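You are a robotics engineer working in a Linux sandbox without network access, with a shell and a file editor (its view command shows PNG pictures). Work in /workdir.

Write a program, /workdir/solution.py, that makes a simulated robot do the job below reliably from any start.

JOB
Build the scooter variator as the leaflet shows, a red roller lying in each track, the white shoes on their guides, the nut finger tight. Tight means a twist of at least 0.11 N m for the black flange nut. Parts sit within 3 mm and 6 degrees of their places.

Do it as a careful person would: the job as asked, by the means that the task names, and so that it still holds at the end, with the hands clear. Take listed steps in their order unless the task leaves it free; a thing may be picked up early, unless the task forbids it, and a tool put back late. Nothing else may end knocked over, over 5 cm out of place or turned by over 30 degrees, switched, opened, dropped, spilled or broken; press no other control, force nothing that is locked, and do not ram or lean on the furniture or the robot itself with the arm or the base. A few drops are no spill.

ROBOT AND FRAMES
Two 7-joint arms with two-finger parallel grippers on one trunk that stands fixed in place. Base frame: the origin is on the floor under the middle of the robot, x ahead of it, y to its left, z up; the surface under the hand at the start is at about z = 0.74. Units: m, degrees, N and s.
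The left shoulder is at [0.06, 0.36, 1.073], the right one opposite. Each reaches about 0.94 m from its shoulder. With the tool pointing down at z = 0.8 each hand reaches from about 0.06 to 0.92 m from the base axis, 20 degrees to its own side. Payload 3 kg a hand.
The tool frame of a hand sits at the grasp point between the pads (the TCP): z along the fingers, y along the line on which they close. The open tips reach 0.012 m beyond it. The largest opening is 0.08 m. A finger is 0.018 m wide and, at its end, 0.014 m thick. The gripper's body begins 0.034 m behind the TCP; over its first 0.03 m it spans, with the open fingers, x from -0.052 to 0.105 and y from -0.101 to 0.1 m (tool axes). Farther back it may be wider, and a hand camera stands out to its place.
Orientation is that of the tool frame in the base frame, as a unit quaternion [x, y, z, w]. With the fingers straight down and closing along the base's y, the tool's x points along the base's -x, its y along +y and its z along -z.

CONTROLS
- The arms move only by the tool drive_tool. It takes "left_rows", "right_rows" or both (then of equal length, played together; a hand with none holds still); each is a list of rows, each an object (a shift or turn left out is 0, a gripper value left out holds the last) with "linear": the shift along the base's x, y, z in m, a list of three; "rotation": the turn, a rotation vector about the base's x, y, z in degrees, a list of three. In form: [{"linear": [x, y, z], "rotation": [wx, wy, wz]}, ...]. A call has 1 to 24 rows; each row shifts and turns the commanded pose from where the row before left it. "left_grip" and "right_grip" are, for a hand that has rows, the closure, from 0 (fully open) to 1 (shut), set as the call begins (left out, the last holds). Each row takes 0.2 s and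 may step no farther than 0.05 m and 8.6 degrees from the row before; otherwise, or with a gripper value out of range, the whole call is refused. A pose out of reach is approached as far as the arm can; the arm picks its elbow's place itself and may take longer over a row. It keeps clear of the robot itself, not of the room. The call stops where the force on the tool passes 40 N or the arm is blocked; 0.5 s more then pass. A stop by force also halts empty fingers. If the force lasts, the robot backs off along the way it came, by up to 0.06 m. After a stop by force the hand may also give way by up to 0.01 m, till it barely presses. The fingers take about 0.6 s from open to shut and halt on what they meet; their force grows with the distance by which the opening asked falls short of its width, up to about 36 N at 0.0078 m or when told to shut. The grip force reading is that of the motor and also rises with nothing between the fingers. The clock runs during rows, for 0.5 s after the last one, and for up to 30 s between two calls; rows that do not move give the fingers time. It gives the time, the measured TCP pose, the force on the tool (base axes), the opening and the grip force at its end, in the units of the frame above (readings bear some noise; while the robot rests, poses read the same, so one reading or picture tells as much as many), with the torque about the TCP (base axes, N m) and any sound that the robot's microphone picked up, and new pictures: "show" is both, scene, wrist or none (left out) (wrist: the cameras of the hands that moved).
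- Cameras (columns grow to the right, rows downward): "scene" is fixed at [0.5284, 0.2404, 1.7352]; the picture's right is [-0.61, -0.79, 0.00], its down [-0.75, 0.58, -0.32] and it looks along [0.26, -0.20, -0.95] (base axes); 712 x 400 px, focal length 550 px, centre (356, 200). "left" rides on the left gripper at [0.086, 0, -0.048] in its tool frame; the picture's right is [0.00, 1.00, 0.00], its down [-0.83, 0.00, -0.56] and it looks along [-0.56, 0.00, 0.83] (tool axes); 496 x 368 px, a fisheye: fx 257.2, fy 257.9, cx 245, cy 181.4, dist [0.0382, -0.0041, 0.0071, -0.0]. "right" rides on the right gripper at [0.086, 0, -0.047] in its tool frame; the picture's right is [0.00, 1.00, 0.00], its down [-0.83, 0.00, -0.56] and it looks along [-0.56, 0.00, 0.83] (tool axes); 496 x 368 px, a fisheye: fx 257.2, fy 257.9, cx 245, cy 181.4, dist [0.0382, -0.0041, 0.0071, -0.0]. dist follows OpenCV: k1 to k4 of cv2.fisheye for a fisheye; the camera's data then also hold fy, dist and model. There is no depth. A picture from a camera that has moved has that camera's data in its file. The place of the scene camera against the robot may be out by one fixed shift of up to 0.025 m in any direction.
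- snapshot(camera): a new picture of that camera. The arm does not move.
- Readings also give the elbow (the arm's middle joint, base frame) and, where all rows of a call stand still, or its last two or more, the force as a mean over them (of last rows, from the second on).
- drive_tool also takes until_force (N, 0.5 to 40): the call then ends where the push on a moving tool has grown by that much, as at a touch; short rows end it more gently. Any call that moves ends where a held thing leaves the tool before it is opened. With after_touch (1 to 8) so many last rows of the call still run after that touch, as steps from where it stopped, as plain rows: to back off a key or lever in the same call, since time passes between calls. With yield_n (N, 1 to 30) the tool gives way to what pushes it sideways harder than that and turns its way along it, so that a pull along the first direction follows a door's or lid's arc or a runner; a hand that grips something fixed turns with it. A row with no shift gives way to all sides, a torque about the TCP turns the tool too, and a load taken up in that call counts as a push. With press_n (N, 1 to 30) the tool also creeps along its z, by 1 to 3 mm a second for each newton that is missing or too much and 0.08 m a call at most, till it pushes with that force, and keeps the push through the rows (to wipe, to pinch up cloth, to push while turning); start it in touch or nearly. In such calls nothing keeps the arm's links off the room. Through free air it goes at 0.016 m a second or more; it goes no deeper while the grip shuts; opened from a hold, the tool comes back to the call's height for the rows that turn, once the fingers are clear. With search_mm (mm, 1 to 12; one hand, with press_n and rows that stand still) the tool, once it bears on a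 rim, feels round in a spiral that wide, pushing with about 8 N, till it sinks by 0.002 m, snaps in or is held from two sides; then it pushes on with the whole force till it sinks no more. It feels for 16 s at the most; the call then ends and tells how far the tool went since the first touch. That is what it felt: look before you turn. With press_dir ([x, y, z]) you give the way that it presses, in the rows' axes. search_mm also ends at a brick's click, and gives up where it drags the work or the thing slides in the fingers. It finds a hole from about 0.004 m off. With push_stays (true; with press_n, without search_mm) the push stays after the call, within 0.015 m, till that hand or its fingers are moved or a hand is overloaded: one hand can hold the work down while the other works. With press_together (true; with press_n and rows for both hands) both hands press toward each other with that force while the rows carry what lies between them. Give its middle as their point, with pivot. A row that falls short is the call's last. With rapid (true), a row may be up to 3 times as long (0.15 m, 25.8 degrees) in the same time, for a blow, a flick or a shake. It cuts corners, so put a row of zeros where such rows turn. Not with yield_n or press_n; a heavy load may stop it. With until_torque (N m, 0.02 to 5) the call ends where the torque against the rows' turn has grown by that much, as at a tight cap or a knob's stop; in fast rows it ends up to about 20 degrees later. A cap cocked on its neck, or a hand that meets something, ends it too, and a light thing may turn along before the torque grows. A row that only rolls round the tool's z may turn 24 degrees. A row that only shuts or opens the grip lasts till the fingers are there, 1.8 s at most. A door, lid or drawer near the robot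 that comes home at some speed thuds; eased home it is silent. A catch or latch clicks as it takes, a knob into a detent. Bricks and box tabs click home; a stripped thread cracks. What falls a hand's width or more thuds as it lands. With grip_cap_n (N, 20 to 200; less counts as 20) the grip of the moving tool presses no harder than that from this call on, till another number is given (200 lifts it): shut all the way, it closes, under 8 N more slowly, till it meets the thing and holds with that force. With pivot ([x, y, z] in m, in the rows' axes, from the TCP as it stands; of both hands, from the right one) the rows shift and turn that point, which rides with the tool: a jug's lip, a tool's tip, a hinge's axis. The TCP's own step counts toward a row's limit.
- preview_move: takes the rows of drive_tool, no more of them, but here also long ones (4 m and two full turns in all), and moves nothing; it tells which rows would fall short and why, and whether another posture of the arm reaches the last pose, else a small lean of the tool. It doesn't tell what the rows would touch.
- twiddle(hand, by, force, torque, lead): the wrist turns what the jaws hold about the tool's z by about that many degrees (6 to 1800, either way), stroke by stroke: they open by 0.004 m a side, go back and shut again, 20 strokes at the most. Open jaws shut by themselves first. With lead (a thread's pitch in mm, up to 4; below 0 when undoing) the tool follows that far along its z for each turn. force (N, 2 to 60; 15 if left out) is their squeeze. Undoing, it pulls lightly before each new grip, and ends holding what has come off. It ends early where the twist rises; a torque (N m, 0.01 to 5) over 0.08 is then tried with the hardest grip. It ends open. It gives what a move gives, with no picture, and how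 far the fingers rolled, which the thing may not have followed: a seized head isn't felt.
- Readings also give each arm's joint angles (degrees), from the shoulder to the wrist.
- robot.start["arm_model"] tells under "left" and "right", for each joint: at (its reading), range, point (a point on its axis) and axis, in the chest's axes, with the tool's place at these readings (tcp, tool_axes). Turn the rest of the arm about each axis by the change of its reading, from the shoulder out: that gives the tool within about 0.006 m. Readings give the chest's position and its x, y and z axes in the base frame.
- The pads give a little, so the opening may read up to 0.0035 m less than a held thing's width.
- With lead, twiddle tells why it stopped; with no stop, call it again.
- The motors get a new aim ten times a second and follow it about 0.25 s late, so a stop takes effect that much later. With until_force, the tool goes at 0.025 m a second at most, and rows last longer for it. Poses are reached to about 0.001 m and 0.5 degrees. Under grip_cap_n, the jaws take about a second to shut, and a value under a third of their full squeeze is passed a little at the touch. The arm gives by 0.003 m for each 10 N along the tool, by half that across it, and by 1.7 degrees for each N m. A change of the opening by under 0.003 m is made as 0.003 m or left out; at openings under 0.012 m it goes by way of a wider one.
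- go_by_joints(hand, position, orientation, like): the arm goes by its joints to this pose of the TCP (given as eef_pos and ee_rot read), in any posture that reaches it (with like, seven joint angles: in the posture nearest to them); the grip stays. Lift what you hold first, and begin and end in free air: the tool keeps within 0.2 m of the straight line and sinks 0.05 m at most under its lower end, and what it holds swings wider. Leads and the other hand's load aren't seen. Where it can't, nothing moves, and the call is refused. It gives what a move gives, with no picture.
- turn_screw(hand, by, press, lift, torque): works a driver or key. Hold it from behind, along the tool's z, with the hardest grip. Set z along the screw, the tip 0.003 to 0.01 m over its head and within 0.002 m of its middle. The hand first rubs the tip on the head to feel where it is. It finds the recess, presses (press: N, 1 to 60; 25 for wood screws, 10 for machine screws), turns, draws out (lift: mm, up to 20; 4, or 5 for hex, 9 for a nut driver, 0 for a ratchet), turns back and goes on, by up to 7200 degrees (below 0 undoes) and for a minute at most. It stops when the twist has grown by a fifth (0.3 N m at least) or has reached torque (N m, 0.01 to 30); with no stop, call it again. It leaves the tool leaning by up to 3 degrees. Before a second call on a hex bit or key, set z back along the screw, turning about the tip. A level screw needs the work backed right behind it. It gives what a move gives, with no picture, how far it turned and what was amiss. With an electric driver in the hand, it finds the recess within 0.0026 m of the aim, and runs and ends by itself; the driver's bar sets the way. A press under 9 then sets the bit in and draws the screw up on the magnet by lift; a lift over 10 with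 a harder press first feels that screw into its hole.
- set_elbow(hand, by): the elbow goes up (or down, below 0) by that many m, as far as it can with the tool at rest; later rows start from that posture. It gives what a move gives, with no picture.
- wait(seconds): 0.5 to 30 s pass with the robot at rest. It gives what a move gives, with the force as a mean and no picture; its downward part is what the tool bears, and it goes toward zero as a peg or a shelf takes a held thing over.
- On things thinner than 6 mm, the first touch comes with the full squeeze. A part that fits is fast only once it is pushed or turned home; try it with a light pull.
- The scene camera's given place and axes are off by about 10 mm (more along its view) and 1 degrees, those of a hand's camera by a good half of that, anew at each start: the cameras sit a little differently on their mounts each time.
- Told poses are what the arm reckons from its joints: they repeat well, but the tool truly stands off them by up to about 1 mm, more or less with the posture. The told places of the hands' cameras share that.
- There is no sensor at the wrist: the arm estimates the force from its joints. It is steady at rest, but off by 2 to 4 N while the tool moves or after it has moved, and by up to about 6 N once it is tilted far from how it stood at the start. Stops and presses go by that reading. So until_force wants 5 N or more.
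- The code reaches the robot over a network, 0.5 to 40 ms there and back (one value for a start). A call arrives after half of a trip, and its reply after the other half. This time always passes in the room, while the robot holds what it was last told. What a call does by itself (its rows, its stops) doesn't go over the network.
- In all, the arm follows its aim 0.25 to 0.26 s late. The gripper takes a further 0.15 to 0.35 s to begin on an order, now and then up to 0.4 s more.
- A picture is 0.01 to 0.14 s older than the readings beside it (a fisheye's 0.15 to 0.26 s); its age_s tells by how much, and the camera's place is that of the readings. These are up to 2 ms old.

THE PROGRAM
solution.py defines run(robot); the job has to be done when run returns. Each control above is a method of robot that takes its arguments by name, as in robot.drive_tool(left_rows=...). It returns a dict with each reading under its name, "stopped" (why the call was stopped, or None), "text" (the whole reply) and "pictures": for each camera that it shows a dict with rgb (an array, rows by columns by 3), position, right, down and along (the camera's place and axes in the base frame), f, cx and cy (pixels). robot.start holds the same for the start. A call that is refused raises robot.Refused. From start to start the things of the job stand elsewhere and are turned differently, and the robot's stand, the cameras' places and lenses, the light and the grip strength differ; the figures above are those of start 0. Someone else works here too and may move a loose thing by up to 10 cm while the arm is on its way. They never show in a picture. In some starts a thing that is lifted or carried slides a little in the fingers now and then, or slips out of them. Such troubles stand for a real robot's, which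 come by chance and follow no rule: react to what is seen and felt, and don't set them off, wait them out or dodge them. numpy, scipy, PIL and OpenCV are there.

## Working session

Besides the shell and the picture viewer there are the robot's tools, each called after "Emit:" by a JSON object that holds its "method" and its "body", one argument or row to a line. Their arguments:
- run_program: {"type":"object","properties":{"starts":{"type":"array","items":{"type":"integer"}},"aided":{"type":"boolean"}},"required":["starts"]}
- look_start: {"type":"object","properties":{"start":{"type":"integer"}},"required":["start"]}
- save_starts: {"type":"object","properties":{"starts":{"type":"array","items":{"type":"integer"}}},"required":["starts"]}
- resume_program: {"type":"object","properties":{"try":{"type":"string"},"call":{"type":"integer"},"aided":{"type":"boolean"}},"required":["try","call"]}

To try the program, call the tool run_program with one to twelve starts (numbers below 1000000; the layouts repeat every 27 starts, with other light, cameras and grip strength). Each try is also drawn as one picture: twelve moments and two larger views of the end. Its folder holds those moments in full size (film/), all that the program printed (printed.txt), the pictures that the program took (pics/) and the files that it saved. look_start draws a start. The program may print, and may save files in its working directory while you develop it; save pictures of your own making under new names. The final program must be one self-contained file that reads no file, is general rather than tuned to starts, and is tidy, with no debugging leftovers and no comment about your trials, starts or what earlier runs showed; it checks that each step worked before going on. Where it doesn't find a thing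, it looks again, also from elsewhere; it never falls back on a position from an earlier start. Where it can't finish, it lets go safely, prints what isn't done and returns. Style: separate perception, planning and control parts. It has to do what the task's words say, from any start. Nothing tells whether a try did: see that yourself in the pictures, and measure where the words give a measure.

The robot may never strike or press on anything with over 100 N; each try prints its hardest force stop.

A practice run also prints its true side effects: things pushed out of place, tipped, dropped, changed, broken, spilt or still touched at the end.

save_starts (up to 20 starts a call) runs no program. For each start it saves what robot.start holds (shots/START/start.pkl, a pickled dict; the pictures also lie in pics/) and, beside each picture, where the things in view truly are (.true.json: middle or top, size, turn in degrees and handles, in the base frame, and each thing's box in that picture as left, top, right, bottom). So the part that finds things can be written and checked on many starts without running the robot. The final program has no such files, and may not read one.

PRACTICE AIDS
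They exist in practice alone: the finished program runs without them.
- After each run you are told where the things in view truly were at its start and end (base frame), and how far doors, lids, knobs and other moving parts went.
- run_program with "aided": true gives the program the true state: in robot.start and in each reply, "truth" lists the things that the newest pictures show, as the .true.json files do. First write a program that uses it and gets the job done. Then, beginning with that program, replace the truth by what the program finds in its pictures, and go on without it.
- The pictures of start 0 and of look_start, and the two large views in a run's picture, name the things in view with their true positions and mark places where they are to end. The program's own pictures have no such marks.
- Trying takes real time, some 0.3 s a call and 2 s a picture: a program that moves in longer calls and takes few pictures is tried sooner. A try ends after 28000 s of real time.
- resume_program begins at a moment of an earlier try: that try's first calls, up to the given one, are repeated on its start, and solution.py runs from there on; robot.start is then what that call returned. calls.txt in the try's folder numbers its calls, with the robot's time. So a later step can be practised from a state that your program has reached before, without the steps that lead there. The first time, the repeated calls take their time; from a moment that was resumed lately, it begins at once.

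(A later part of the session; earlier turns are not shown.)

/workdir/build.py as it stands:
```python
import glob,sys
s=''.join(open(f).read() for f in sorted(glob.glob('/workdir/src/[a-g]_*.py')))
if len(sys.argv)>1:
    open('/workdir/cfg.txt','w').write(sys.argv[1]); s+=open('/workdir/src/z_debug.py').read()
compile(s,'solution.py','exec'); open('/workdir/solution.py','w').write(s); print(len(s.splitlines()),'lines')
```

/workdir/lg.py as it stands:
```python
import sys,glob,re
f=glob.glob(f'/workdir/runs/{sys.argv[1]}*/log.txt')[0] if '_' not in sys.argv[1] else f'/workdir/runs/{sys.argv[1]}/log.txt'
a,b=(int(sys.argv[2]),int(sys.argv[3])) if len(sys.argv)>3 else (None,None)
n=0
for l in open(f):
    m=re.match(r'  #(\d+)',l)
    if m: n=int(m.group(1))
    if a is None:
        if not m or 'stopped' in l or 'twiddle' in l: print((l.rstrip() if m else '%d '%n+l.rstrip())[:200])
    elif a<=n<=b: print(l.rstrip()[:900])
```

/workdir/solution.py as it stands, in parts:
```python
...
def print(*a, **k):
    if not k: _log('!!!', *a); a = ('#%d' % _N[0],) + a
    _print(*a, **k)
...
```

```bash
cd /workdir; python lg.py 046_start63 235 285 | cut -c1-210; ls runs/046_start63/s2[3-6]*
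```

```text
  #236 l 7 left_grip=0.0 | 754.6 65.0 823.0 F 0.4 1.2 -3.4 w80.1
  #237 l 1 show=wrist | 754.7 65.1 823.1 F 0.4 1.2 -3.4 w80.1
inspect 784.6 96.2 788.8 150
known: rol(854,330,757)0.73 rol(852,358,757)1.00 rol(805,192,749)1.00 rol-1(785,96,789)0.73
  #238 l 20 left_grip=1.0 | 751.3 68.8 865.4 F -0.2 0.2 -2.4 w0.0
  #239 l 2 | 760.6 69.3 830.2 F -0.5 -0.3 -2.2 w0.0
  #240 l 6 til_force=8 | 766.8 69.4 807.4 F -1.1 -0.4 -3.8 w0.0
  #241 l 18 til_force=8 | 778.4 83.9 810.7 F 0.3 0.6 -3.0 w0.0 stopped in row 6 (left hand): the force on the tool changed by as much as was asked; the c
  #242 l 3 | 766.8 83.0 849.1 F -0.7 -1.0 -2.9 w0.0
  #243 l 17 left_grip=0.0 | 810.1 131.5 831.6 F -0.4 -0.3 -2.7 w79.8
  #244 l 1 show=wrist | 810.1 131.4 831.5 F -0.4 -0.4 -2.8 w79.8
inspect 827.1 169.9 788.8 170
known: rol(854,330,757)0.73 rol(852,358,757)1.00 rol(805,192,749)1.00
!!! Setback: a roller had strayed onto the fixture.
=== recover roller 30 call 244 clock 547.2
  #245 l 3 left_grip=0.0 | 810.1 131.4 831.5 F -0.3 -0.4 -2.7 w79.8
  #246 l 2 | 801.4 117.0 856.4 F 0.2 0.9 -3.2 w79.8
  #247 l 4 left_grip=0.0 | 793.1 92.5 890.0 F 0.1 0.9 -3.9 w79.8
  #248 l 1 show=wrist | 793.1 92.8 889.7 F 0.2 0.9 -3.9 w79.8
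inspect 810.1 131.4 831.5 230
known: rol(854,330,757)0.73 rol(852,358,757)1.00 rol(805,192,749)1.00
  #249 l 5 left_grip=0.0 | 768.0 20.4 864.9 F -0.3 1.5 -2.7 w79.8
  #250 l 1 show=wrist | 768.0 20.6 865.0 F -0.2 1.6 -2.7 w79.8
 fixture -0.2 0.4 0.0 / -0.0 0.0 0.1 0.83
  #251 l 9 left_grip=0.0 | 783.0 50.8 862.6 F 0.0 -0.5 -0.4 w79.8
  #252 l 1 show=wrist | 783.0 50.8 862.6 F -0.1 -0.4 -0.4 w79.8
 fixture -0.2 -0.2 -0.2 / -0.0 0.0 -0.0 0.78
 evidence roller 30 2 0.95
 evidence roller 90 2 0.18
 evidence roller 150 2 -0.14
 evidence roller 210 2 0.00
 evidence roller 270 2 0.00
 evidence roller 330 2 -0.03
 seen roller -1 788.7 98.5 790.7 0.73 true 0.3 -0.5 1.3 yaw 150
compared
known: rol(854,330,757)0.73 rol(852,358,757)1.00 rol(805,192,749)1.00 rol-1(789,98,791)0.73
=== fit roller 90 call 252 clock 558.0
pick left roller -1 788.7 98.5 790.7 w14 yaw -22 tilt -16 cant 12 skew -16 off -6 stretch 632
  #253 l 19 left_grip=0.62 | 753.9 108.8 905.9 F -0.6 -2.6 -1.6 w30.3
  #254 l 4 | 776.3 104.0 828.0 F -2.1 1.0 -2.7 w30.3
  #255 l 6 til_force=8 | 783.2 103.2 805.2 F -1.1 0.7 -2.0 w30.3
  #256 l 4 left_grip=1.0 | 782.5 100.8 806.1 F -2.5 -3.3 -1.6 w13.5
put left roller 0 708.9 191.7 749.2
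  #257 l 14 | 708.3 198.5 770.6 F 0.3 -0.3 -2.9 w13.5
  #258 l 6 til_force=6 | 708.3 196.5 763.6 F -1.3 -0.3 -3.4 w13.5 stopped in row 6 (left hand): the force on the tool changed by as much as was asked; the c
  #259 l 3 left_grip=0.68 | 708.3 196.5 763.6 F -0.9 -0.4 -3.8 w25.5
  #260 l 2 | 708.6 196.7 793.0 F 0.5 -1.3 -1.3 w25.5
!!! Setback: a roller had strayed onto the fixture.
=== recover roller 30 call 260 clock 582.9
  #261 l 3 left_grip=0.61 | 708.6 196.4 793.1 F 0.6 -1.1 -1.4 w31.5
  #262 l 2 | 708.2 196.8 822.9 F 0.8 -0.6 -2.3 w31.5
  #263 l 13 left_grip=0.0 | 721.2 156.4 878.8 F -0.1 0.2 -4.0 w79.8
  #264 l 1 show=wrist | 721.1 156.3 878.6 F 0.0 0.2 -3.8 w79.8
inspect 708.6 196.7 793.0 230
known: rol(854,330,757)0.73 rol(852,358,757)1.00 rol(805,192,749)1.00 rol(709,192,749)1.00
  #265 l 10 left_grip=0.0 | 767.2 19.8 865.8 F -1.7 1.0 -3.2 w79.8
  #266 l 1 show=wrist | 767.2 19.8 866.0 F -1.5 0.9 -3.1 w79.8
 fixture -0.2 0.5 0.1 / 0.0 0.0 0.0 0.84
  #267 l 9 left_grip=0.0 | 783.7 51.9 862.1 F -0.4 -1.1 -2.4 w79.8
  #268 l 1 show=wrist | 783.6 51.7 862.2 F -0.5 -1.0 -2.4 w79.8
 fixture -0.2 -0.0 -0.1 / 0.0 -0.0 0.0 0.79
 evidence roller 30 2 0.95
 evidence roller 90 2 0.84
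 evidence roller 150 2 -0.15
 evidence roller 210 2 0.00
 evidence roller 270 2 0.00
 evidence roller 330 2 -0.03
compared
known: rol(854,330,757)0.73 rol(852,358,757)1.00 rol(805,192,749)1.00 rol(709,192,749)1.00
=== fit roller 150 call 268 clock 595.7
pick left roller 0 804.9 191.7 749.2 w14 yaw -90 tilt 0 cant 0 skew 0 off 4 stretch 685
  #269 l 9 left_grip=0.68 | 804.5 186.1 863.9 F 0.4 -0.1 -2.1 w25.8
  #270 l 1 show=wrist | 804.5 186.1 863.8 F 0.5 -0.3 -2.1 w25.8
  #271 l 3 | 805.1 187.7 800.4 F -0.5 -0.6 -3.2 w25.8
  #272 l 1 show=wrist | 805.4 187.9 800.7 F 0.2 0.0 -3.2 w25.8
 seen roller 0 807.3 191.0 749.2 0.83 true 0.7 -0.0 -0.2 yaw -90
  #273 l 2 | 807.2 186.4 783.5 F 0.9 -0.5 -2.9 w25.8
  #274 l 6 til_force=8 | 806.8 186.5 757.8 F -0.7 0.1 -2.3 w25.8
  #275 l 2 | 808.0 186.9 758.9 F 0.3 -0.9 -2.3 w25.8
  #276 l 4 left_grip=1.0 | 808.0 186.9 758.8 F 0.3 -1.0 -2.4 w13.2
  #277 l 1 show=wrist | 808.0 186.9 758.8 F 0.4 -0.9 -2.2 w13.2
 gripped 0.0 -0.1 0.0 / 0.0 -0.0 -0.2 0.89 true 0.3 -0.0 -0.1 yaw -89
  #278 l 16 | 764.2 70.8 827.9 F -0.5 -2.0 -1.9 w13.2
  #279 l 1 show=wrist | 764.3 70.9 827.9 F -0.3 -2.0 -2.1 w13.2
 in hand 0.0 -0.1 0.0 / 0.0 -0.0 -0.1 0.92 true 0.3 0.1 -0.2 yaw -31
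 fixture -0.1 -0.1 -0.0 / -0.0 0.0 0.0 0.79
  #280 l 4 til_force=7 | 765.1 70.9 813.5 F -1.1 -1.4 0.2 w13.2
  #281 l 1 show=wrist | 765.1 70.9 813.6 F -1.2 -1.4 0.3 w13.2
 in hand -0.0 -0.1 0.0 / -0.0 -0.0 -0.2 0.90 true 0.6 1.2 0.1 yaw -30
 fixture 0.0 -0.4 -0.1 / -0.0 -0.0 -0.0 0.80
  #282 l 2 | 765.1 71.0 810.9 F -1.6 -1.0 -0.9 w13.2
  #283 l 4 til_force=7 | 765.1 70.6 799.3 F -1.3 -0.9 2.2 w13.2
  #284 l 3 left_grip=0.76 | 765.6 70.6 799.4 F 0.7 0.2 2.2 w19.2
  #285 l 3 | 764.9 70.4 843.7 F -0.7 -0.6 -3.9 w19.2
runs/046_start63/s237.pkl
runs/046_start63/s244.pkl
runs/046_start63/s248.pkl
runs/046_start63/s250.pkl
runs/046_start63/s252.pkl
runs/046_start63/s264.pkl
runs/046_start63/s266.pkl
runs/046_start63/s268.pkl
```

```bash
cd /workdir; ls runs/044_start64/cp5*; python build.py "{'cp':'runs/044_start64/cp564.pkl'}"
```

```text
runs/044_start64/cp515.pkl
runs/044_start64/cp564.pkl
runs/044_start64/cp568.pkl
runs/044_start64/cp572.pkl
runs/044_start64/cp576.pkl
runs/044_start64/cp580.pkl
runs/044_start64/cp584.pkl
runs/044_start64/cp588.pkl
runs/044_start64/cp592.pkl
runs/044_start64/cp596.pkl
2437 lines
```

Emit:
{"method": "resume_program", "body": {
  "try": "044_start64",
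  "call": 564,
  "aided": true
}}

```text
start 64: the program ran to its end; ended at 1643 s after 125 calls; force stops 0; side effects: none; picture: runs/047_start64/film.png
truly, at the start (base frame, m): pulley sleeve middle [0.673, 0.036, 0.761], turned -57.0 degrees; ramp plate middle [0.898, -0.089, 0.747], turned -125.0 degrees; red roller weight middle [0.755, 0.38, 0.757], turned -90.0 degrees; red roller weight middle [0.765, 0.354, 0.757], turned -88.0 degrees; red roller weight middle [0.755, 0.28, 0.757], turned -90.0 degrees; red roller weight middle [0.858, 0.38, 0.757], turned -90.0 degrees; red roller weight middle [0.855, 0.33, 0.757], turned -90.0 degrees; red roller weight middle [0.855, 0.28, 0.757], turned -90.0 degrees; white guide shoe middle [0.657, -0.073, 0.749], turned -7.0 degrees; white guide shoe middle [0.662, -0.209, 0.749], turned 31.0 degrees; white guide shoe middle [0.673, -0.15, 0.749], turned -29.0 degrees; black flange nut middle [0.716, -0.18, 0.746], turned -107.0 degrees
truly, at the end (base frame, m): ramp plate middle [0.785, 0.06, 0.801], turned -91.0 degrees; white guide shoe middle [0.765, 0.026, 0.799], turned -121.0 degrees; white guide shoe middle [0.825, 0.06, 0.799], turned 0.0 degrees; white guide shoe middle [0.766, 0.095, 0.799], turned 120.0 degrees; black flange nut middle [0.785, 0.06, 0.815], turned -179.0 degrees; black damper rubber middle [0.685, -0.492, 0.754], turned -90.0 degrees; black damper rubber middle [0.685, -0.577, 0.754], turned -90.0 degrees; black damper rubber middle [0.81, -0.492, 0.754], turned -90.0 degrees; black damper rubber middle [0.81, -0.577, 0.754], turned -90.0 degrees
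#688 The variator is built and its nut is tight.
```

```bash
cd /workdir; cat src/a_geometry.py src/c_vision.py
```

```text
"""Builds the scooter variator: sleeve, six rollers, ramp plate, three guide shoes, flange nut.

The right hand brings far parts within reach of the left hand, which does the assembly.
Lengths are in mm, angles in degrees, forces in N; a pose is a 4 x 4 matrix.
"""
import collections
import copy
import functools
import itertools

import cv2
import numpy as np
from numpy.lib.stride_tricks import sliding_window_view
from scipy.spatial.transform import Rotation

# ======================================================================================
# Geometry
# ======================================================================================

UP = np.array([0.0, 0.0, 1.0])


def pose(position=(0, 0, 0), rotation=None):
    result = np.eye(4)
    result[:3, 3] = position
    if rotation is not None:
        result[:3, :3] = rotation
    return result


def turn(vector):
    """Rotation matrix of a rotation vector."""
    return cv2.Rodrigues(np.radians(np.asarray(vector, float)))[0]


def turn_vector(rotation):
    return Rotation.from_matrix(rotation[:3, :3]).as_rotvec(degrees=True)


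def spin(yaw):
    return turn([0, 0, yaw])


def heading(yaw):
    return spin(yaw)[:, 0]


def bearing(vector):
    vector = np.asarray(vector)
    return np.degrees(np.arctan2(vector[..., 1], vector[..., 0]))


def wrap(angle, period=360):
    return (angle + period / 2) % period - period / 2


def angle_between(a, b):
    return np.degrees(np.arctan2(np.linalg.norm(np.cross(a, b)), np.dot(a, b)))


def turn_onto(a, b):
    """The shortest rotation that takes direction a to direction b."""
    axis = np.cross(a, b)
    return turn(axis / (np.linalg.norm(axis) + 1e-12) * angle_between(a, b))


def invert(frame):
    return pose(-frame[:3, 3] @ frame[:3, :3], frame[:3, :3].T)


def apply(frame, points):
    """Points carried into a frame, or into each of a stack of frames."""
    origin = frame[:3, 3] if frame.ndim == 2 else frame[..., None, :3, 3]
    return np.asarray(points, float) @ np.swapaxes(frame[..., :3, :3], -1, -2) + origin


def shifted(frame, offset):
    result = frame.copy()
    result[..., :3, 3] += offset
    return result


def nudged(frame, step):
    """The frame shifted by step[:3] and turned about its own origin by step[3:], in outer axes."""
    return pose(frame[:3, 3] + step[:3], turn(step[3:6]) @ frame[:3, :3])


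def gap(a, b):
    """Level distance between two points."""
    return float(np.hypot(a[0] - b[0], a[1] - b[1]))


def lattice(xs, ys, zs):
    return np.array(list(itertools.product(xs, ys, zs)), float)


class Shape:
    """A rigid body: points along its edges, and the boxes and tubes that hide what lies behind.
    solids holds (corner points, colour class) for each of these, a wide ring in pieces."""

    def __init__(self, tint="grey", shiny=False):
        self.tint, self.shiny = tint, shiny
        self.points = np.zeros((0, 3))
        self.tangents = np.zeros((0, 3))
        self.boxes, self.tubes, self.outlines, self.solids = [], [], [], []

    def add(self, points, tangents):
        self.points = np.vstack([self.points, points])
        self.tangents = np.vstack([self.tangents, tangents])

    def line(self, start, end, count, yaw=0):
        start, end = spin(yaw) @ start, spin(yaw) @ end
        along = (np.arange(count)[:, None] + 1) / (count + 1)
        self.add(start + (end - start) * along, np.tile((end - start) / np.linalg.norm(end - start), (count, 1)))

    def loop(self, corners, z, count):
        for a, b in zip(corners, corners[1:] + corners[:1]):
            self.line((*a, z), (*b, z), count)

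    def arc(self, radius, z, count, first=0, last=360):
        a = np.radians(first + (last - first) * (np.arange(count) + 0.5) / count)
        self.add(np.c_[radius * np.cos(a), radius * np.sin(a), np.full(count, z)],
                 np.c_[-np.sin(a), np.cos(a), np.zeros(count)])

    def box(self, a, b, yaw=0, tint=None):
        self.boxes.append((np.minimum(a, b), np.maximum(a, b), spin(yaw)))
        self.solids.append((lattice(*zip(a, b)) @ spin(yaw).T, tint or self.tint))

    def tube(self, inner, outer, bottom, top, outline=0):
        self.tubes.append((inner, outer, bottom, top))
        if outline:
            self.outlines.append((outer, np.linspace(bottom, top, outline + 2)[1:-1]))
        ring = np.array([lattice((inner, outer), [0], (bottom, top)) @ spin(yaw).T for yaw in range(0, 361, 15)])
        pieces = [ring[k:k + 2] for k in range(len(ring) - 1)] if inner > 20 else [ring]
        self.solids += [(piece.reshape(-1, 3), self.tint) for piece in pieces]

    def edges(self, eye, up):
        """Edge points and their tangents, with the outlines of round sides as seen from eye.
        A shiny side that lies level shows best where it mirrors the horizon."""
        points, tangents = [self.points], [self.tangents]
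        for (radius, heights), side in itertools.product(self.outlines, (-1, 1)):
            lines = [(bearing(eye) + side * np.degrees(np.arccos(min(1.0, radius / (gap(eye, (0, 0)) + 1e-9)))), heights)]
            if self.shiny and abs(up[2]) < 0.5:
                lines.append((bearing(up) + wrap(bearing(eye) - bearing(up)) / 2 + side * 45,
                              np.linspace(heights[0], heights[-1], 4 * len(heights))))
            for yaw, along in lines:
                points.append(radius * heading(yaw) + along[:, None] * UP)
                tangents.append(np.tile(UP, (len(along), 1)))
        return np.vstack(points), np.vstack(tangents)

    def hides(self, points, eye, skin=0.25):
        rays = eye - points + 1e-7
        rays /= np.linalg.norm(rays, axis=1, keepdims=True)
        hidden = np.zeros(len(points), bool)
        for low, high, axes in self.boxes:
            origin, ray = points @ axes, rays @ axes + 1e-12
            a, b = (low - origin) / ray, (high - origin) / ray
            hidden |= np.maximum(a, b).min(1) - np.maximum(np.minimum(a, b).max(1), 0) > skin
        level = (rays[:, :2] ** 2).sum(1)
        closest = -(points[:, :2] * rays[:, :2]).sum(1) / level
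        for inner, outer, bottom, top in self.tubes:
            a, b = (bottom - points[:, 2]) / rays[:, 2], (top - points[:, 2]) / rays[:, 2]
            enter, leave = np.maximum(np.minimum(a, b), 0), np.maximum(a, b)
            inside = []
            for radius in (outer - 0.02, inner):
                half = np.sqrt(np.maximum(closest ** 2 - ((points[:, :2] ** 2).sum(1) - radius ** 2) / level, 0))
                inside.append(np.maximum(np.minimum(closest + half, leave) - np.maximum(closest - half, enter), 0))
            hidden |= inside[0] - inside[1] > skin
        return hidden


# ======================================================================================
# Perception: cameras and the fitting of shapes to pictures
# ======================================================================================

FIXED = 0.01


class Picture:
    """One picture with its lens. 'told' is the camera pose that the robot reports."""

    def __init__(self, data):
        self.rgb = np.ascontiguousarray(data["rgb"])
        self.image = cv2.GaussianBlur(self.rgb.astype(np.float32), (0, 0), 0.6)
        self.focal = np.array([data["f"], data.get("fy", data["f"])], float)
        self.centre = np.array([data["cx"], data["cy"]], float)
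        self.dist = np.array(data["dist"], float) if data.get("model") == "fisheye" else None
        axes = np.array([data["right"], data["down"], data["along"]], float).T
        self.told = pose(np.array(data["position"]) * 1000, Rotation.from_matrix(axes).as_matrix())
        self._field = None
        self._near = np.ones(self.rgb.shape[:2], np.uint8)

    def _stretch(self, angle):
        return 1 + sum(k * angle ** (2 * i + 2) for i, k in enumerate(self.dist))

    def project(self, points):
        """Pixels of points given in the camera frame."""
        if self.dist is None:
            scale = 1 / np.maximum(points[..., 2], 1e-6)
        else:
            radius = np.hypot(points[..., 0], points[..., 1]) + 1e-9
            angle = np.arctan2(radius, points[..., 2])
            scale = angle * self._stretch(np.minimum(angle, 1.4)) / radius
        return points[..., :2] * scale[..., None] * self.focal + self.centre

    def rays(self, pixels):
        """Directions, in the camera frame, of pixels."""
        flat = (np.asarray(pixels, float) - self.centre) / self.focal
        radius = np.linalg.norm(flat, axis=-1, keepdims=True) + 1e-9
        angle = np.arctan(radius)
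        if self.dist is not None:
            for _ in range(8):
                angle = radius / self._stretch(angle)
        return np.concatenate([flat / radius * np.sin(angle), np.cos(angle)], -1)

    def inside(self, pixels, margin=5):
        return np.all((pixels > margin) & (pixels < np.array(self.rgb.shape[1::-1]) - 1 - margin), -1)

    def from_above(self, camera, centre, half, step):
        """The picture laid onto the level plane through centre, and each cell's place."""
        ticks = np.arange(-half, half + step, step)
        places = np.stack([*np.meshgrid(centre[0] + ticks, centre[1] + ticks, indexing="ij"),
                           np.full((len(ticks),) * 2, centre[2])], -1)
        pixels = self.project(apply(invert(camera), places)).astype(np.float32)
        return cv2.remap(self.image, pixels[..., 0], pixels[..., 1], cv2.INTER_LINEAR), places

    def edge_field(self):
        """Per pixel, the edge direction as a doubled angle; length 1 on a clear edge, 0 off it."""
        if self._field is None:
            image = cv2.GaussianBlur(np.sqrt(self.image + 6) * 20, (0, 0), 0.6)
            gx, gy = (cv2.Sobel(image, cv2.CV_32F, *order, scale=1 / 8) for order in ((1, 0), (0, 1)))
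            xx, yy, xy = (cv2.GaussianBlur(a.mean(-1), (0, 0), 0.6) for a in (gx * gx, gy * gy, gx * gy))
            floor = 4 + 2 * np.median(xx + yy)
            self._field = np.stack([xx - yy, 2 * xy], -1) / (xx + yy + floor)[..., None]
        return self._field

    def nearest_edges(self, pixels, normals, reach):
        """Offset along each normal to the likeliest edge within reach, and how far to trust it."""
        steps = np.arange(-reach - 1.5, reach + 1.51, 0.5)
        across = normals[:, ::-1] * [-1, 1]
        profile = 0
        for side in (-1, 0, 1):
            grid = ((pixels + side * across)[:, None] + steps[:, None] * normals[:, None]).astype(np.float32)
            profile += cv2.remap(self.image, grid[..., 0], grid[..., 1], cv2.INTER_CUBIC,
                                 borderMode=cv2.BORDER_REPLICATE) / 3
        slope = np.sqrt(((profile[:, 2:] - profile[:, :-2]) ** 2).mean(-1))
        slope *= cv2.remap(self._near, grid[:, 1:-1, 0], grid[:, 1:-1, 1], cv2.INTER_NEAREST)
        before, here, after, steps = slope[:, :-2], slope[:, 1:-1], slope[:, 2:], steps[2:-2]
        merit = ((here >= before) & (here > after)) * np.sqrt(here) * np.exp(-0.5 * (steps / (0.6 * reach)) ** 2)
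        best = np.arange(len(pixels)), merit.argmax(1)
        bend = np.minimum(before[best] - 2 * here[best] + after[best], -1e-6)
        trust = (merit[best] > 0) * np.clip((here[best] - 2) / 6, 0, 1)
        return (trust > 0) * (steps[best[1]] + 0.25 * (before[best] - after[best]) / bend), trust


class Shot(Picture):
    """A hand camera's picture, with the hand's pose and opening, the camera's place on the hand
    and the colour in which it shows the bench."""

    def __init__(self, data, hand, opening, mount=None, wood=None):
        super().__init__(data)
        self.hand, self.opening, self.wood = hand, opening, wood
        self.mount = invert(hand) @ self.told if mount is None else mount
        self.blockers = [(finger_shape(opening), hand)]
        self._red = None

    @property
    def camera(self):
        return self.hand @ self.mount

    def among(self, bodies):
        """The same shot, known to have these posed shapes in view besides the fingers."""
        shot = copy.copy(self)
        shot.blockers, shot._red = self.blockers[:1] + bodies, None
        return shot

    def within(self, mask):
        """The same shot, with its edges counting only in and next to a mask."""
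        shot = self.among(self.blockers[1:])
        shot._near = cv2.dilate(mask.astype(np.uint8), np.ones((7, 7)))
        shot._field = self.edge_field() * shot._near[..., None]
        return shot

    def for_kind(self, kind):
        """The shot as it shows this kind of part best: for a red one, blind to grey and to wood."""
        if kind.tint != "red":
            return self
        if self._red is None:
            self._red = copy.copy(self)
            self._red.image = np.clip(self.image @ np.float32([[1.6] * 3, [-3.0] * 3, [1.4] * 3]) + 70, 0, 400)
            self._red._field = None
        return self._red

    def pixels(self, points):
        return self.project(apply(invert(self.camera), points))

    def sharpness(self, point):
        """Pixels to the mm at a point."""
        return self.focal[0] / np.linalg.norm(point - self.camera[:3, 3])

    def on_plane(self, pixels, origin, normal=UP):
        eye, rays = self.camera[:3, 3], self.rays(pixels) @ self.camera[:3, :3].T
        return eye + rays * (((origin - eye) @ normal) / (rays @ normal))[..., None]

    def sees(self, points, own=None):
        """Which of these points lie in the picture with nothing known, but their own shape, in front of them."""
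        clear = self.inside(self.pixels(points))
        for shape, frame in self.blockers:
            if shape is not own:
                back = invert(frame)
                clear &= ~shape.hides(apply(back, points), apply(back, self.camera[:3, 3]))
        return clear

    def trace(self, shape, local):
        """The visible edge points of a shape posed in the camera frame, their pixels and normals."""
        eye = invert(local)[:3, 3]
        points, tangents = shape.edges(eye, (self.camera @ local)[2, :3])
        keep = ~shape.hides(points, eye)
        if shape.boxes or shape.tubes:
            keep &= self.sees(apply(self.camera @ local, points), shape)
        points, tangents = points[keep], tangents[keep]
        pixels = self.project(apply(local, points))
        along = self.project(apply(local, points + tangents)) - pixels
        return points, pixels, along[:, ::-1] * [-1, 1] / (np.linalg.norm(along, axis=1, keepdims=True) + 1e-9)

    def match(self, shape, frame, span=0):
        """How well the shape's edges agree with the picture (0 to 1), at the best shift within
        span pixels, and that shift; None if too little of the shape is in view."""
        _, pixels, normals = self.trace(shape, invert(self.camera) @ frame)
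        if len(pixels) < 0.2 * len(shape.points):
            return None, np.zeros(2)
        field = cv2.copyMakeBorder(self.edge_field(), span, span, span, span, cv2.BORDER_CONSTANT)
        columns, rows = np.rint(np.clip(pixels, 0, np.array(self.rgb.shape[1::-1]) - 1)).astype(int).T
        windows = sliding_window_view(field, (2 * span + 1, 2 * span + 1), axis=(0, 1))[rows, columns]
        doubled = np.c_[normals[:, 0] ** 2 - normals[:, 1] ** 2, 2 * normals[:, 0] * normals[:, 1]]
        scores = np.tensordot(doubled.astype(np.float32), windows, 2) / len(pixels)
        row, column = np.unravel_index(scores.argmax(), scores.shape)
        return float(scores.max()), np.array([column - span, row - span], float)


def align(sights, sigma, reaches, start=None):
    """Least-squares fit of shapes to the edges in pictures.

    sights holds (shot, shape, place), where place(x) is the shape's pose in the camera frame.
    x is drawn toward 0 by its prior spread sigma; reaches are the search widths, in pixels."""
    sigma = np.asarray(sigma, float)
    u = np.zeros(len(sigma)) if start is None else start / sigma
    for reach in reaches:
        slopes, misses, trusts = [np.zeros((0, len(u)))], [np.zeros(0)], [np.zeros(0)]
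        for shot, shape, place in sights:
            points, pixels, normals = shot.trace(shape, place(u * sigma))
            if len(points) == 0:
                continue
            offsets, trust = shot.nearest_edges(pixels, normals, reach)
            moved = [shot.project(apply(place((u + step) * sigma), points)) for step in 1e-3 * np.eye(len(u))]
            slopes.append(((np.array(moved) - pixels) * normals).sum(-1).T * 1e3)
            misses.append(offsets)
            trusts.append(trust)
        slope, miss, trust = np.vstack(slopes), np.concatenate(misses), np.concatenate(trusts)
        step = np.zeros(len(u))
        for k in range(12):
            weight = trust / (1 + ((slope @ step - miss) / max(0.6, 0.5 * reach * 0.8 ** k)) ** 2) ** 2
            step = np.linalg.solve(slope.T @ (slope * weight[:, None]) + np.eye(len(u)), slope.T @ (weight * miss) - u)
        u = u + step
    return u * sigma


def refine(shots, shape, frame, axes, sigma, reaches=(3, 2, 1.5)):
    """The pose of a shape fitted to the shots; sigma is its freedom along and about the given axes."""
    local = invert(axes) @ frame
    sights = [(shot, shape, lambda x, view=invert(shot.camera) @ axes: view @ nudged(np.eye(4), x) @ local)
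              for shot in shots]
    return axes @ nudged(np.eye(4), align(sights, sigma, reaches)) @ local


def scan(shot, shape, frames, span, anchor=(0, 0, 0), normal=UP):
    """Each pose slid within its plane to where it suits the shot best: (score, pose), best first."""
    found = []
    for frame in frames:
        score, shift = shot.match(shape, frame, span)
        if score is not None:
            point = apply(frame, anchor)
            found.append((score, shifted(frame, shot.on_plane(shot.pixels(point) + shift, point, normal) - point)))
    return sorted(found, key=lambda item: -item[0])


# ======================================================================================
# Perception: the fixture and the calibration of the hand cameras
# ======================================================================================


def is_blue(image):
    red, green, blue = np.moveaxis(image, -1, 0)
    return (blue > 1.45 * red + 6) & (blue > 1.1 * green)


def find_base(picture, camera, centre, half):
    """Rough pose of the blue base, found as a square of its size; None if there is none."""
    step = 2.0
    image, places = picture.from_above(camera, centre + BASE_TOP * UP, half, step)
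    count, labels, stats, _ = cv2.connectedComponentsWithStats(
        cv2.morphologyEx(is_blue(image).astype(np.uint8), cv2.MORPH_CLOSE, np.ones((3, 3))))
    for label in sorted(range(1, count), key=lambda k: -stats[k, cv2.CC_STAT_AREA])[:4]:
        middle, sides, yaw = cv2.minAreaRect(places[labels == label][:, :2].astype(np.float32))
        if max(abs(side - 2 * BASE_HALF) for side in sides) < 22:
            return pose((*middle, centre[2]), spin(wrap(yaw, 90)))
    return None


def mount_from_pads(shots):
    """The camera's place on the hand, as far as the fingers in its pictures tell it."""
    pads = [(shot, pad_shape(shot.opening)) for shot in shots]

    def score(mount, span):
        return np.mean([shot.match(shape, shot.camera @ invert(mount), span)[0] for shot, shape in pads])

    def slid(mount, shot, shape):
        tip, (_, shift) = apply(invert(mount), (8, 0, 4)), shot.match(shape, shot.camera @ invert(mount), 50)
        return mount @ pose(tip - shot.rays(shot.project(tip) + shift) * np.linalg.norm(tip))

    def fitted(mount):
        sights = [(shot, shape, lambda x: invert(nudged(mount, x))) for shot, shape in pads]
        return nudged(mount, align(sights, [4, 4, 4, 0.5, 0.5, 0.5], (6, 4, 3, 2, 1.5)))

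    guesses = [slid(shots[0].mount @ pose((0, 0, depth)), *pad) for depth in range(-28, 29, 2) for pad in pads]
    return max(map(fitted, sorted(guesses, key=lambda mount: score(mount, 3))[-6:]), key=lambda mount: score(mount, 0))


def calibrate(shots, fixture):
    """From shots of the bare fixture: the camera's place on the hand, the poses of the base and
    of the pulley, and how well they fit.

    Each shot may stand a little off the pose that the arm reports for it."""
    mount = mount_from_pads(shots)
    for shot in shots:
        shot.mount = mount
    seen = [found[0][1] for found in (scan(shot, BASE, [fixture], 25, (0, 0, 25)) for shot in shots) if found]
    fixture = pose(np.median([frame[:3, 3] for frame in seen], 0), fixture[:3, :3])
    sigma = [3, 3, 3, 1, 1, 1] + [4, 4, 3, 0.15, 0.15, 3] + [0.25, 0.25, 0.25, 0.06, 0.06, 0.06] * len(shots)

    def fit(frames, reaches, start=None):
        sights = [(shot, pad_shape(shot.opening), lambda x: invert(nudged(mount, x))) for shot in shots]
        for (k, shot), (shape, frame) in itertools.product(enumerate(shots), frames):
            sights.append((shot, shape, lambda x, k=k, hand=shot.hand, frame=frame:
                           invert(nudged(hand, x[12 + 6 * k:]) @ nudged(mount, x)) @ nudged(fixture, x[6:]) @ frame))
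        return align(sights, sigma, reaches, start)

    x = fit([(BASE, np.eye(4))], (7, 5, 3, 2))
    for shot in shots:
        shot.mount = nudged(mount, x)
    turns = [pose(rotation=spin(yaw)) for yaw in range(-60, 60, 2)]
    on_base = max(turns, key=lambda t: sum(shot.match(PULLEY, nudged(fixture, x[6:]) @ t, 1)[0] or 0 for shot in shots))
    pulley = nudged(fixture, x[6:]) @ on_base
    pulley = refine(shots, PULLEY, pulley, pulley, [FIXED] * 5 + [2])
    on_base = pose(rotation=spin(bearing((invert(nudged(fixture, x[6:])) @ pulley)[:3, 0])))
    x = fit([(BASE, np.eye(4)), (PULLEY, on_base)], (2, 1.5), x)
    mount, base = nudged(mount, x), nudged(fixture, x[6:])
    for shot in shots:
        shot.mount = mount
    score = np.mean([shot.match(PULLEY, base @ on_base, 2)[0] or 0 for shot in shots])
    return mount, base, base @ on_base, score
```

```bash
cd /workdir; python build.py; python - <<'E'
import ast,re,collections
s=open('solution.py').read(); t=ast.parse(s)
names=[n.name for n in ast.walk(t) if isinstance(n,(ast.FunctionDef,ast.ClassDef))]+[x.id for n in t.body if isinstance(n,ast.Assign) for tg in n.targets for x in ast.walk(tg) if isinstance(x,ast.Name)]
names+=[n.attr for n in ast.walk(t) if isinstance(n,ast.Attribute) and isinstance(n.ctx,ast.Store)]
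for n in set(names):
    if len(re.findall(r'\b'+n+r'\b',s))<2: print('unused',n)
print(collections.Counter(len(l)//10*10 for l in s.splitlines() if len(l)>=120))
E
python build.py "{}"
```

```text
2322 lines
Counter({120: 33, 130: 5})
2437 lines
```

Emit:
{"method": "run_program", "body": {
  "starts": [67,81,82,83,84,85,86,87],
  "aided": true
}}

```text
start 67: the program ran to its end; ended at 896 s after 389 calls; force stops 0; side effects: none; picture: runs/048_start67/film.png
truly, at the start (base frame, m): pulley sleeve middle [0.705, -0.043, 0.761], turned -81.0 degrees; ramp plate middle [0.849, -0.114, 0.747], turned -81.0 degrees; red roller weight middle [0.754, 0.38, 0.757], turned -90.0 degrees; red roller weight middle [0.755, 0.299, 0.757], turned -91.0 degrees; red roller weight middle [0.755, 0.28, 0.757], turned -90.0 degrees; red roller weight middle [0.853, 0.38, 0.757], turned -90.0 degrees; red roller weight middle [0.85, 0.33, 0.757], turned -90.0 degrees; red roller weight middle [0.855, 0.28, 0.757], turned -90.0 degrees; white guide shoe middle [0.668, -0.151, 0.749], turned -3.0 degrees; white guide shoe middle [0.745, -0.141, 0.749], turned 18.0 degrees; white guide shoe middle [0.717, -0.224, 0.749], turned -3.0 degrees; black flange nut middle [0.898, -0.253, 0.746], turned -97.0 degrees
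truly, at the end (base frame, m): ramp plate middle [0.785, 0.06, 0.801], turned 29.0 degrees; white guide shoe middle [0.825, 0.06, 0.799], turned 0.0 degrees; white guide shoe middle [0.765, 0.026, 0.799], turned -120.0 degrees; white guide shoe middle [0.766, 0.095, 0.799], turned 120.0 degrees; black flange nut middle [0.785, 0.06, 0.815], turned 55.0 degrees; black damper rubber middle [0.685, -0.492, 0.754], turned -90.0 degrees; black damper rubber middle [0.685, -0.577, 0.754], turned -90.0 degrees; black damper rubber middle [0.81, -0.492, 0.754], turned -90.0 degrees; black damper rubber middle [0.81, -0.577, 0.754], turned -90.0 degrees
#388 The variator is built and its nut is tight.

start 81: the program ran to its end; ended at 929 s after 398 calls; force stops 0; side effects: none; picture: runs/048_start81/film.png
truly, at the start (base frame, m): pulley sleeve middle [0.665, -0.001, 0.761], turned -65.0 degrees; ramp plate middle [0.869, -0.165, 0.747], turned -63.0 degrees; red roller weight middle [0.755, 0.38, 0.757], turned -90.0 degrees; red roller weight middle [0.755, 0.33, 0.757], turned -90.0 degrees; red roller weight middle [0.755, 0.28, 0.757], turned -90.0 degrees; red roller weight middle [0.855, 0.38, 0.757], turned -90.0 degrees; red roller weight middle [0.848, 0.33, 0.757], turned -90.0 degrees; red roller weight middle [0.855, 0.28, 0.757], turned -90.0 degrees; white guide shoe middle [0.679, -0.193, 0.749], turned -14.0 degrees; white guide shoe middle [0.664, -0.239, 0.749], turned 26.0 degrees; white guide shoe middle [0.741, -0.312, 0.749], turned 25.0 degrees; black flange nut middle [0.91, -0.28, 0.746], turned -77.0 degrees
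truly, at the end (base frame, m): ramp plate middle [0.785, 0.06, 0.801], turned 30.0 degrees; red roller weight middle [0.762, 0.047, 0.778], turned 30.0 degrees; white guide shoe middle [0.825, 0.06, 0.799], turned -1.0 degrees; white guide shoe middle [0.766, 0.095, 0.799], turned 120.0 degrees; white guide shoe middle [0.765, 0.026, 0.799], turned -121.0 degrees; black flange nut middle [0.785, 0.06, 0.815], turned 60.0 degrees; black damper rubber middle [0.685, -0.492, 0.754], turned -90.0 degrees; black damper rubber middle [0.685, -0.577, 0.754], turned -90.0 degrees; black damper rubber middle [0.81, -0.492, 0.754], turned -90.0 degrees; black damper rubber middle [0.81, -0.577, 0.754], turned -90.0 degrees
#397 The variator is built and its nut is tight.

start 82: the program ran to its end; ended at 912 s after 394 calls; force stops 0; side effects: none; picture: runs/048_start82/film.png
truly, at the start (base frame, m): pulley sleeve middle [0.767, -0.12, 0.761], turned -127.0 degrees; ramp plate middle [0.901, -0.122, 0.747], turned -83.0 degrees; red roller weight middle [0.759, 0.351, 0.757], turned 90.0 degrees; red roller weight middle [0.755, 0.33, 0.757], turned -90.0 degrees; red roller weight middle [0.763, 0.304, 0.757], turned -90.0 degrees; red roller weight middle [0.851, 0.38, 0.757], turned -90.0 degrees; red roller weight middle [0.855, 0.33, 0.757], turned -90.0 degrees; red roller weight middle [0.855, 0.28, 0.757], turned -90.0 degrees; white guide shoe middle [0.691, -0.11, 0.749], turned 5.0 degrees; white guide shoe middle [0.72, -0.23, 0.749], turned 28.0 degrees; white guide shoe middle [0.653, -0.206, 0.749], turned 24.0 degrees; black flange nut middle [0.793, -0.207, 0.746], turned -92.0 degrees
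truly, at the end (base frame, m): ramp plate middle [0.785, 0.06, 0.801], turned 29.0 degrees; white guide shoe middle [0.825, 0.06, 0.799], turned -1.0 degrees; white guide shoe middle [0.765, 0.026, 0.799], turned -120.0 degrees; white guide shoe middle [0.766, 0.095, 0.799], turned 120.0 degrees; black flange nut middle [0.785, 0.06, 0.815], turned 58.0 degrees; black damper rubber middle [0.685, -0.492, 0.754], turned -90.0 degrees; black damper rubber middle [0.685, -0.577, 0.754], turned -90.0 degrees; black damper rubber middle [0.81, -0.492, 0.754], turned -90.0 degrees; black damper rubber middle [0.81, -0.577, 0.754], turned -90.0 degrees
#393 The variator is built and its nut is tight.

start 83: the program ran to its end; ended at 839 s after 385 calls; force stops 0; side effects: none; picture: runs/048_start83/film.png
truly, at the start (base frame, m): pulley sleeve middle [0.683, -0.128, 0.761], turned -104.0 degrees; ramp plate middle [0.828, -0.126, 0.747], turned -90.0 degrees; red roller weight middle [0.755, 0.38, 0.757], turned -90.0 degrees; red roller weight middle [0.755, 0.33, 0.757], turned -90.0 degrees; red roller weight middle [0.754, 0.28, 0.757], turned -90.0 degrees; red roller weight middle [0.855, 0.38, 0.757], turned -90.0 degrees; red roller weight middle [0.857, 0.33, 0.757], turned -90.0 degrees; red roller weight middle [0.857, 0.287, 0.757], turned -87.0 degrees; white guide shoe middle [0.711, -0.201, 0.749], turned 17.0 degrees; white guide shoe middle [0.745, -0.123, 0.749], turned -2.0 degrees; white guide shoe middle [0.769, -0.292, 0.749], turned 3.0 degrees; black flange nut middle [0.712, -0.263, 0.746], turned -102.0 degrees
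truly, at the end (base frame, m): ramp plate middle [0.785, 0.06, 0.801], turned 30.0 degrees; white guide shoe middle [0.766, 0.095, 0.799], turned 120.0 degrees; white guide shoe middle [0.825, 0.06, 0.799], turned -1.0 degrees; white guide shoe middle [0.765, 0.026, 0.799], turned -121.0 degrees; black flange nut middle [0.785, 0.06, 0.815], turned 64.0 degrees; black damper rubber middle [0.685, -0.492, 0.754], turned -90.0 degrees; black damper rubber middle [0.685, -0.577, 0.754], turned -90.0 degrees; black damper rubber middle [0.81, -0.492, 0.754], turned -90.0 degrees; black damper rubber middle [0.81, -0.577, 0.754], turned -90.0 degrees
#384 The variator is built and its nut is tight.

start 84: the program ran to its end; ended at 958 s after 407 calls; force stops 0; side effects: none; picture: runs/048_start84/film.png
truly, at the start (base frame, m): pulley sleeve middle [0.68, -0.001, 0.761], turned -67.0 degrees; ramp plate middle [0.831, -0.164, 0.747], turned -87.0 degrees; red roller weight middle [0.755, 0.38, 0.757], turned -90.0 degrees; red roller weight middle [0.755, 0.33, 0.757], turned -90.0 degrees; red roller weight middle [0.755, 0.28, 0.757], turned -90.0 degrees; red roller weight middle [0.854, 0.38, 0.757], turned -90.0 degrees; red roller weight middle [0.855, 0.33, 0.757], turned -90.0 degrees; red roller weight middle [0.855, 0.28, 0.757], turned -90.0 degrees; white guide shoe middle [0.706, -0.107, 0.749], turned -3.0 degrees; white guide shoe middle [0.7, -0.232, 0.749], turned -10.0 degrees; white guide shoe middle [0.656, -0.162, 0.749], turned 1.0 degrees; black flange nut middle [0.916, -0.199, 0.746], turned -82.0 degrees
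truly, at the end (base frame, m): ramp plate middle [0.785, 0.06, 0.801], turned 30.0 degrees; white guide shoe middle [0.825, 0.06, 0.799], turned 0.0 degrees; white guide shoe middle [0.765, 0.094, 0.799], turned 119.0 degrees; white guide shoe middle [0.764, 0.025, 0.799], turned -120.0 degrees; black flange nut middle [0.785, 0.06, 0.815], turned 60.0 degrees; black damper rubber middle [0.685, -0.492, 0.754], turned -90.0 degrees; black damper rubber middle [0.685, -0.577, 0.754], turned -90.0 degrees; black damper rubber middle [0.81, -0.492, 0.754], turned -90.0 degrees; black damper rubber middle [0.81, -0.577, 0.754], turned -90.0 degrees
#259 Setback: the shoe slipped out of the fingers.
#406 The variator is built and its nut is tight.

start 85: the program ran to its end; ended at 882 s after 383 calls; force stops 0; side effects: none; picture: runs/048_start85/film.png
truly, at the start (base frame, m): pulley sleeve middle [0.616, 0.034, 0.761], turned -83.0 degrees; ramp plate middle [0.869, -0.152, 0.747], turned -75.0 degrees; red roller weight middle [0.755, 0.38, 0.757], turned -90.0 degrees; red roller weight middle [0.755, 0.33, 0.757], turned -90.0 degrees; red roller weight middle [0.755, 0.28, 0.757], turned -90.0 degrees; red roller weight middle [0.855, 0.38, 0.757], turned -90.0 degrees; red roller weight middle [0.855, 0.33, 0.757], turned -90.0 degrees; red roller weight middle [0.856, 0.28, 0.757], turned -90.0 degrees; white guide shoe middle [0.74, -0.063, 0.749], turned 2.0 degrees; white guide shoe middle [0.656, -0.118, 0.749], turned 26.0 degrees; white guide shoe middle [0.625, -0.274, 0.749], turned 10.0 degrees; black flange nut middle [0.762, -0.312, 0.746], turned -68.0 degrees
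truly, at the end (base frame, m): ramp plate middle [0.785, 0.06, 0.801], turned 29.0 degrees; red roller weight middle [0.762, 0.048, 0.778], turned 30.0 degrees; white guide shoe middle [0.766, 0.095, 0.799], turned 120.0 degrees; white guide shoe middle [0.825, 0.06, 0.799], turned -1.0 degrees; white guide shoe middle [0.765, 0.026, 0.799], turned -121.0 degrees; black flange nut middle [0.785, 0.06, 0.815], turned 121.0 degrees; black damper rubber middle [0.685, -0.492, 0.754], turned -90.0 degrees; black damper rubber middle [0.685, -0.577, 0.754], turned -90.0 degrees; black damper rubber middle [0.81, -0.492, 0.754], turned -90.0 degrees; black damper rubber middle [0.81, -0.577, 0.754], turned -90.0 degrees
#382 The variator is built and its nut is tight.

start 86: the program ran to its end; ended at 884 s after 384 calls; force stops 0; side effects: none; picture: runs/048_start86/film.png
truly, at the start (base frame, m): pulley sleeve middle [0.693, -0.102, 0.761], turned -64.0 degrees; ramp plate middle [0.854, -0.076, 0.747], turned -82.0 degrees; red roller weight middle [0.755, 0.38, 0.757], turned -90.0 degrees; red roller weight middle [0.755, 0.33, 0.757], turned -90.0 degrees; red roller weight middle [0.755, 0.28, 0.757], turned -90.0 degrees; red roller weight middle [0.855, 0.38, 0.757], turned -90.0 degrees; red roller weight middle [0.855, 0.33, 0.757], turned -90.0 degrees; red roller weight middle [0.855, 0.28, 0.757], turned -90.0 degrees; white guide shoe middle [0.624, -0.149, 0.749], turned -34.0 degrees; white guide shoe middle [0.716, -0.169, 0.749], turned 36.0 degrees; white guide shoe middle [0.781, -0.238, 0.749], turned 27.0 degrees; black flange nut middle [0.831, -0.276, 0.746], turned -92.0 degrees
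truly, at the end (base frame, m): ramp plate middle [0.785, 0.06, 0.801], turned 29.0 degrees; red roller weight middle [0.762, 0.048, 0.778], turned 30.0 degrees; white guide shoe middle [0.825, 0.06, 0.799], turned -1.0 degrees; white guide shoe middle [0.765, 0.095, 0.799], turned 120.0 degrees; white guide shoe middle [0.765, 0.026, 0.799], turned -120.0 degrees; black flange nut middle [0.785, 0.06, 0.815], turned 60.0 degrees; black damper rubber middle [0.685, -0.492, 0.754], turned -90.0 degrees; black damper rubber middle [0.685, -0.577, 0.754], turned -90.0 degrees; black damper rubber middle [0.81, -0.492, 0.754], turned -90.0 degrees; black damper rubber middle [0.81, -0.577, 0.754], turned -90.0 degrees
#383 The variator is built and its nut is tight.

start 87: the program ran to its end; ended at 876 s after 383 calls; force stops 0; side effects: none; picture: runs/048_start87/film.png
truly, at the start (base frame, m): pulley sleeve middle [0.702, -0.082, 0.761], turned -79.0 degrees; ramp plate middle [0.852, -0.157, 0.747], turned -79.0 degrees; red roller weight middle [0.755, 0.38, 0.757], turned -90.0 degrees; red roller weight middle [0.755, 0.33, 0.757], turned -90.0 degrees; red roller weight middle [0.755, 0.28, 0.757], turned -90.0 degrees; red roller weight middle [0.855, 0.38, 0.757], turned -90.0 degrees; red roller weight middle [0.855, 0.33, 0.757], turned -90.0 degrees; red roller weight middle [0.849, 0.28, 0.757], turned -90.0 degrees; white guide shoe middle [0.63, -0.117, 0.749], turned -34.0 degrees; white guide shoe middle [0.794, -0.247, 0.749], turned -22.0 degrees; white guide shoe middle [0.707, -0.269, 0.749], turned -17.0 degrees; black flange nut middle [0.878, -0.264, 0.746], turned -64.0 degrees
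truly, at the end (base frame, m): ramp plate middle [0.785, 0.06, 0.801], turned 29.0 degrees; white guide shoe middle [0.825, 0.06, 0.799], turned -1.0 degrees; white guide shoe middle [0.765, 0.026, 0.799], turned -120.0 degrees; white guide shoe middle [0.766, 0.095, 0.799], turned 120.0 degrees; black flange nut middle [0.785, 0.06, 0.815], turned 62.0 degrees; black damper rubber middle [0.685, -0.492, 0.754], turned -90.0 degrees; black damper rubber middle [0.685, -0.577, 0.754], turned -90.0 degrees; black damper rubber middle [0.81, -0.492, 0.754], turned -90.0 degrees; black damper rubber middle [0.81, -0.577, 0.754], turned -90.0 degrees
#382 The variator is built and its nut is tight.
```

```bash
cd /workdir; cp -r src src_v11; for f in src/[a-g]_*.py; do awk -v f=${f:4:1} 'length>120{print f":"NR": "$0}' $f; done
```

```text
a:142:             lines = [(bearing(eye) + side * np.degrees(np.arccos(min(1.0, radius / (gap(eye, (0, 0)) + 1e-9)))), heights)]
b:128:         shape.loop([(8, half), (back, half), (back, -half), (8, -half), (8, -2.4), (-0.6, -2.4), (-0.6, 2.4), (8, 2.4)], z, count)
d:91:     misses = [np.linalg.norm(shots[1].pixels(places) - middle, axis=1) / patch.sum() ** 0.5 for middle, patch in patches(mask)]
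d:186:         frames = [lean @ frame for k in range(len(kind.rests)) for frame in attitudes(kind, k)[::skip] for lean in leans]
d:229:             slid = best_of(lattice((-2, 0, 2), np.arange(-4, 10.1, 0.5), range(-24, 25, 4)), [0.3, 0.25, 2, 0.4, 3, 0.7])
d:232:         best = refine(shots, kind.shape, best_turn(shots, best, range(-15, 16)), axes, [0.15, 0.25, 0.15, 0.3, 0.3, 0.7])
d:269:     part = Part(kind, refine([shot.for_kind(kind) for shot in shots], kind.shape, frame, pose(apply(frame, kind.middle)),
d:303:         self.cells = fixture[:3, 3] + np.stack([*np.meshgrid(ticks, ticks, indexing="ij"), np.zeros((len(ticks),) * 2)], -1)
d:316:         return cv2.dilate(values, cv2.getStructuringElement(cv2.MORPH_ELLIPSE if by < 16 else cv2.MORPH_RECT, (size, size)))
d:335:         return [kind for kind in KINDS if kind.tint == tint and sum(seat.kind is kind for seat in self.seated) < kind.count]
d:373:         known = self.relief(self.bodies() + [(part.kind.shape, part.pose) for part in self.parts if part is not without])
d:423:             if best()[0] < CLEAR_MATCH and kind in self.upset and shots[-1].sharpness(shots[-1].on_plane(pixel, self.level * UP)) > 1:
d:430:             if shot.sharpness(place) > 0.6 and self.inland(20)[self.cell(place)] > 10 and not self.relief(self.bodies())[self.cell(place)]:
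d:471:             masks.append((changes(shot, before) if kind.tint == "grey" else tints(shot)[kind.tint]) & ~np.any(explained, 0))
d:474:             if self.is_on_fixture(place, kind.radius) and patch.sum() > 0.3 * (kind.radius * shots[0].sharpness(place)) ** 2:
e:29:                       lattice((-34, 34), across, [-95]), lattice((-52, -40), narrow, [-44]), lattice([-54], narrow, (-65, -88))]
e:30:                      + [lattice([x], narrow, [z]) for x, z in ((45, -76), (60, -68), (76, -57), (86, -52), (95, -47), (106, -62))]
e:94:         count = int(max(np.linalg.norm(shift) / stride, (abs(yaw_b - yaw_a) + np.linalg.norm(lean_b - lean_a)) / swing)) + 1
e:95:         return [pose(start[:3, 3] + shift * t, turn(lean_a + (lean_b - lean_a) * t) @ spin(yaw_a + (yaw_b - yaw_a) * t) @ DOWN)
e:161:         for via, share in itertools.product([start] + [shifted(start, 55 * heading(yaw)) for yaw in range(0, 360, 30)], (0.5, 1)):
e:235:             if abs(closing[2]) < 0.55 and point[2] + tips < heights.max() - 4 and not (len(directions) > 6 and any(style[3:])):
e:354:         return sum(6 * (np.linalg.norm(off[:, :3, 3], axis=1) < 12) * (np.trace(off, axis1=1, axis2=2) > 3.9) for off in offs)
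e:409:                  if free > 14 and self.fitter.stretch(tool(place + 15 * UP, 0)) < Reach.EASY for yaw in range(0, 360, 30)]
e:454:                 outcome = tuple(rest for _, rest, _ in releases(part.kind, grasp.held)) if grasp.tilt == MOST_TILT else ()
e:455:                 holds.setdefault((reach.side, grasp.tilt, grasp.offset, grasp.width, outcome), (cost, reach, grasp, grasp.held))
e:469:         for yaw, length in itertools.product(range(0, 360, 15), (25, 50, 80)) if part.points[:, 2].max() > bottom + 4 else ():
e:473:             if cost > min(best[0], plight(part.middle) - 1) or np.mean(room.tight[bench.cell(passing)] > bottom + 3) > 0.01:
g:47:             hand.move(*room.carriage(hand.reach, hand.pose, goal, points, apply(hand.held, hand.grasp.kind.shape.points)))
g:55:         return shot.among(self.bench.bodies() + ([(hand.grasp.kind.shape, shot.hand @ hand.held)] if hand.grasp else []))
g:113:         for hand, offset, tilt, toward in ((self.fitter, (-45, 260, 170), 30, 0), (self.fitter, (-165, 140, 170), 20, 0),
g:114:                                            (self.helper, (-65, -140, 150), 30, 20), (self.helper, (-35, -310, 150), 30, 0),
g:137:             cost, frame = self.planner.viewpoint(hand.reach, hand.pose, hand.mount, part.middle, 130, CAMERA_SLANT, shots)
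g:161:             move = self.planner.next_move([part for part in self.bench.of_kind(seat.kind) if self.planner.tries(part) < 3], seat)
g:341:         hand.move(shifted(grasp.pose, (hand.pose[2, 3] - grasp.pose[2, 3]) * UP), backed(grasp.pose, 22), opening=grasp.opening)
g:474:             left = [f"{seats[0].kind.name} ({len(self.unfilled(seats))} of {len(seats)} not in place)" for seats in self.steps]
```

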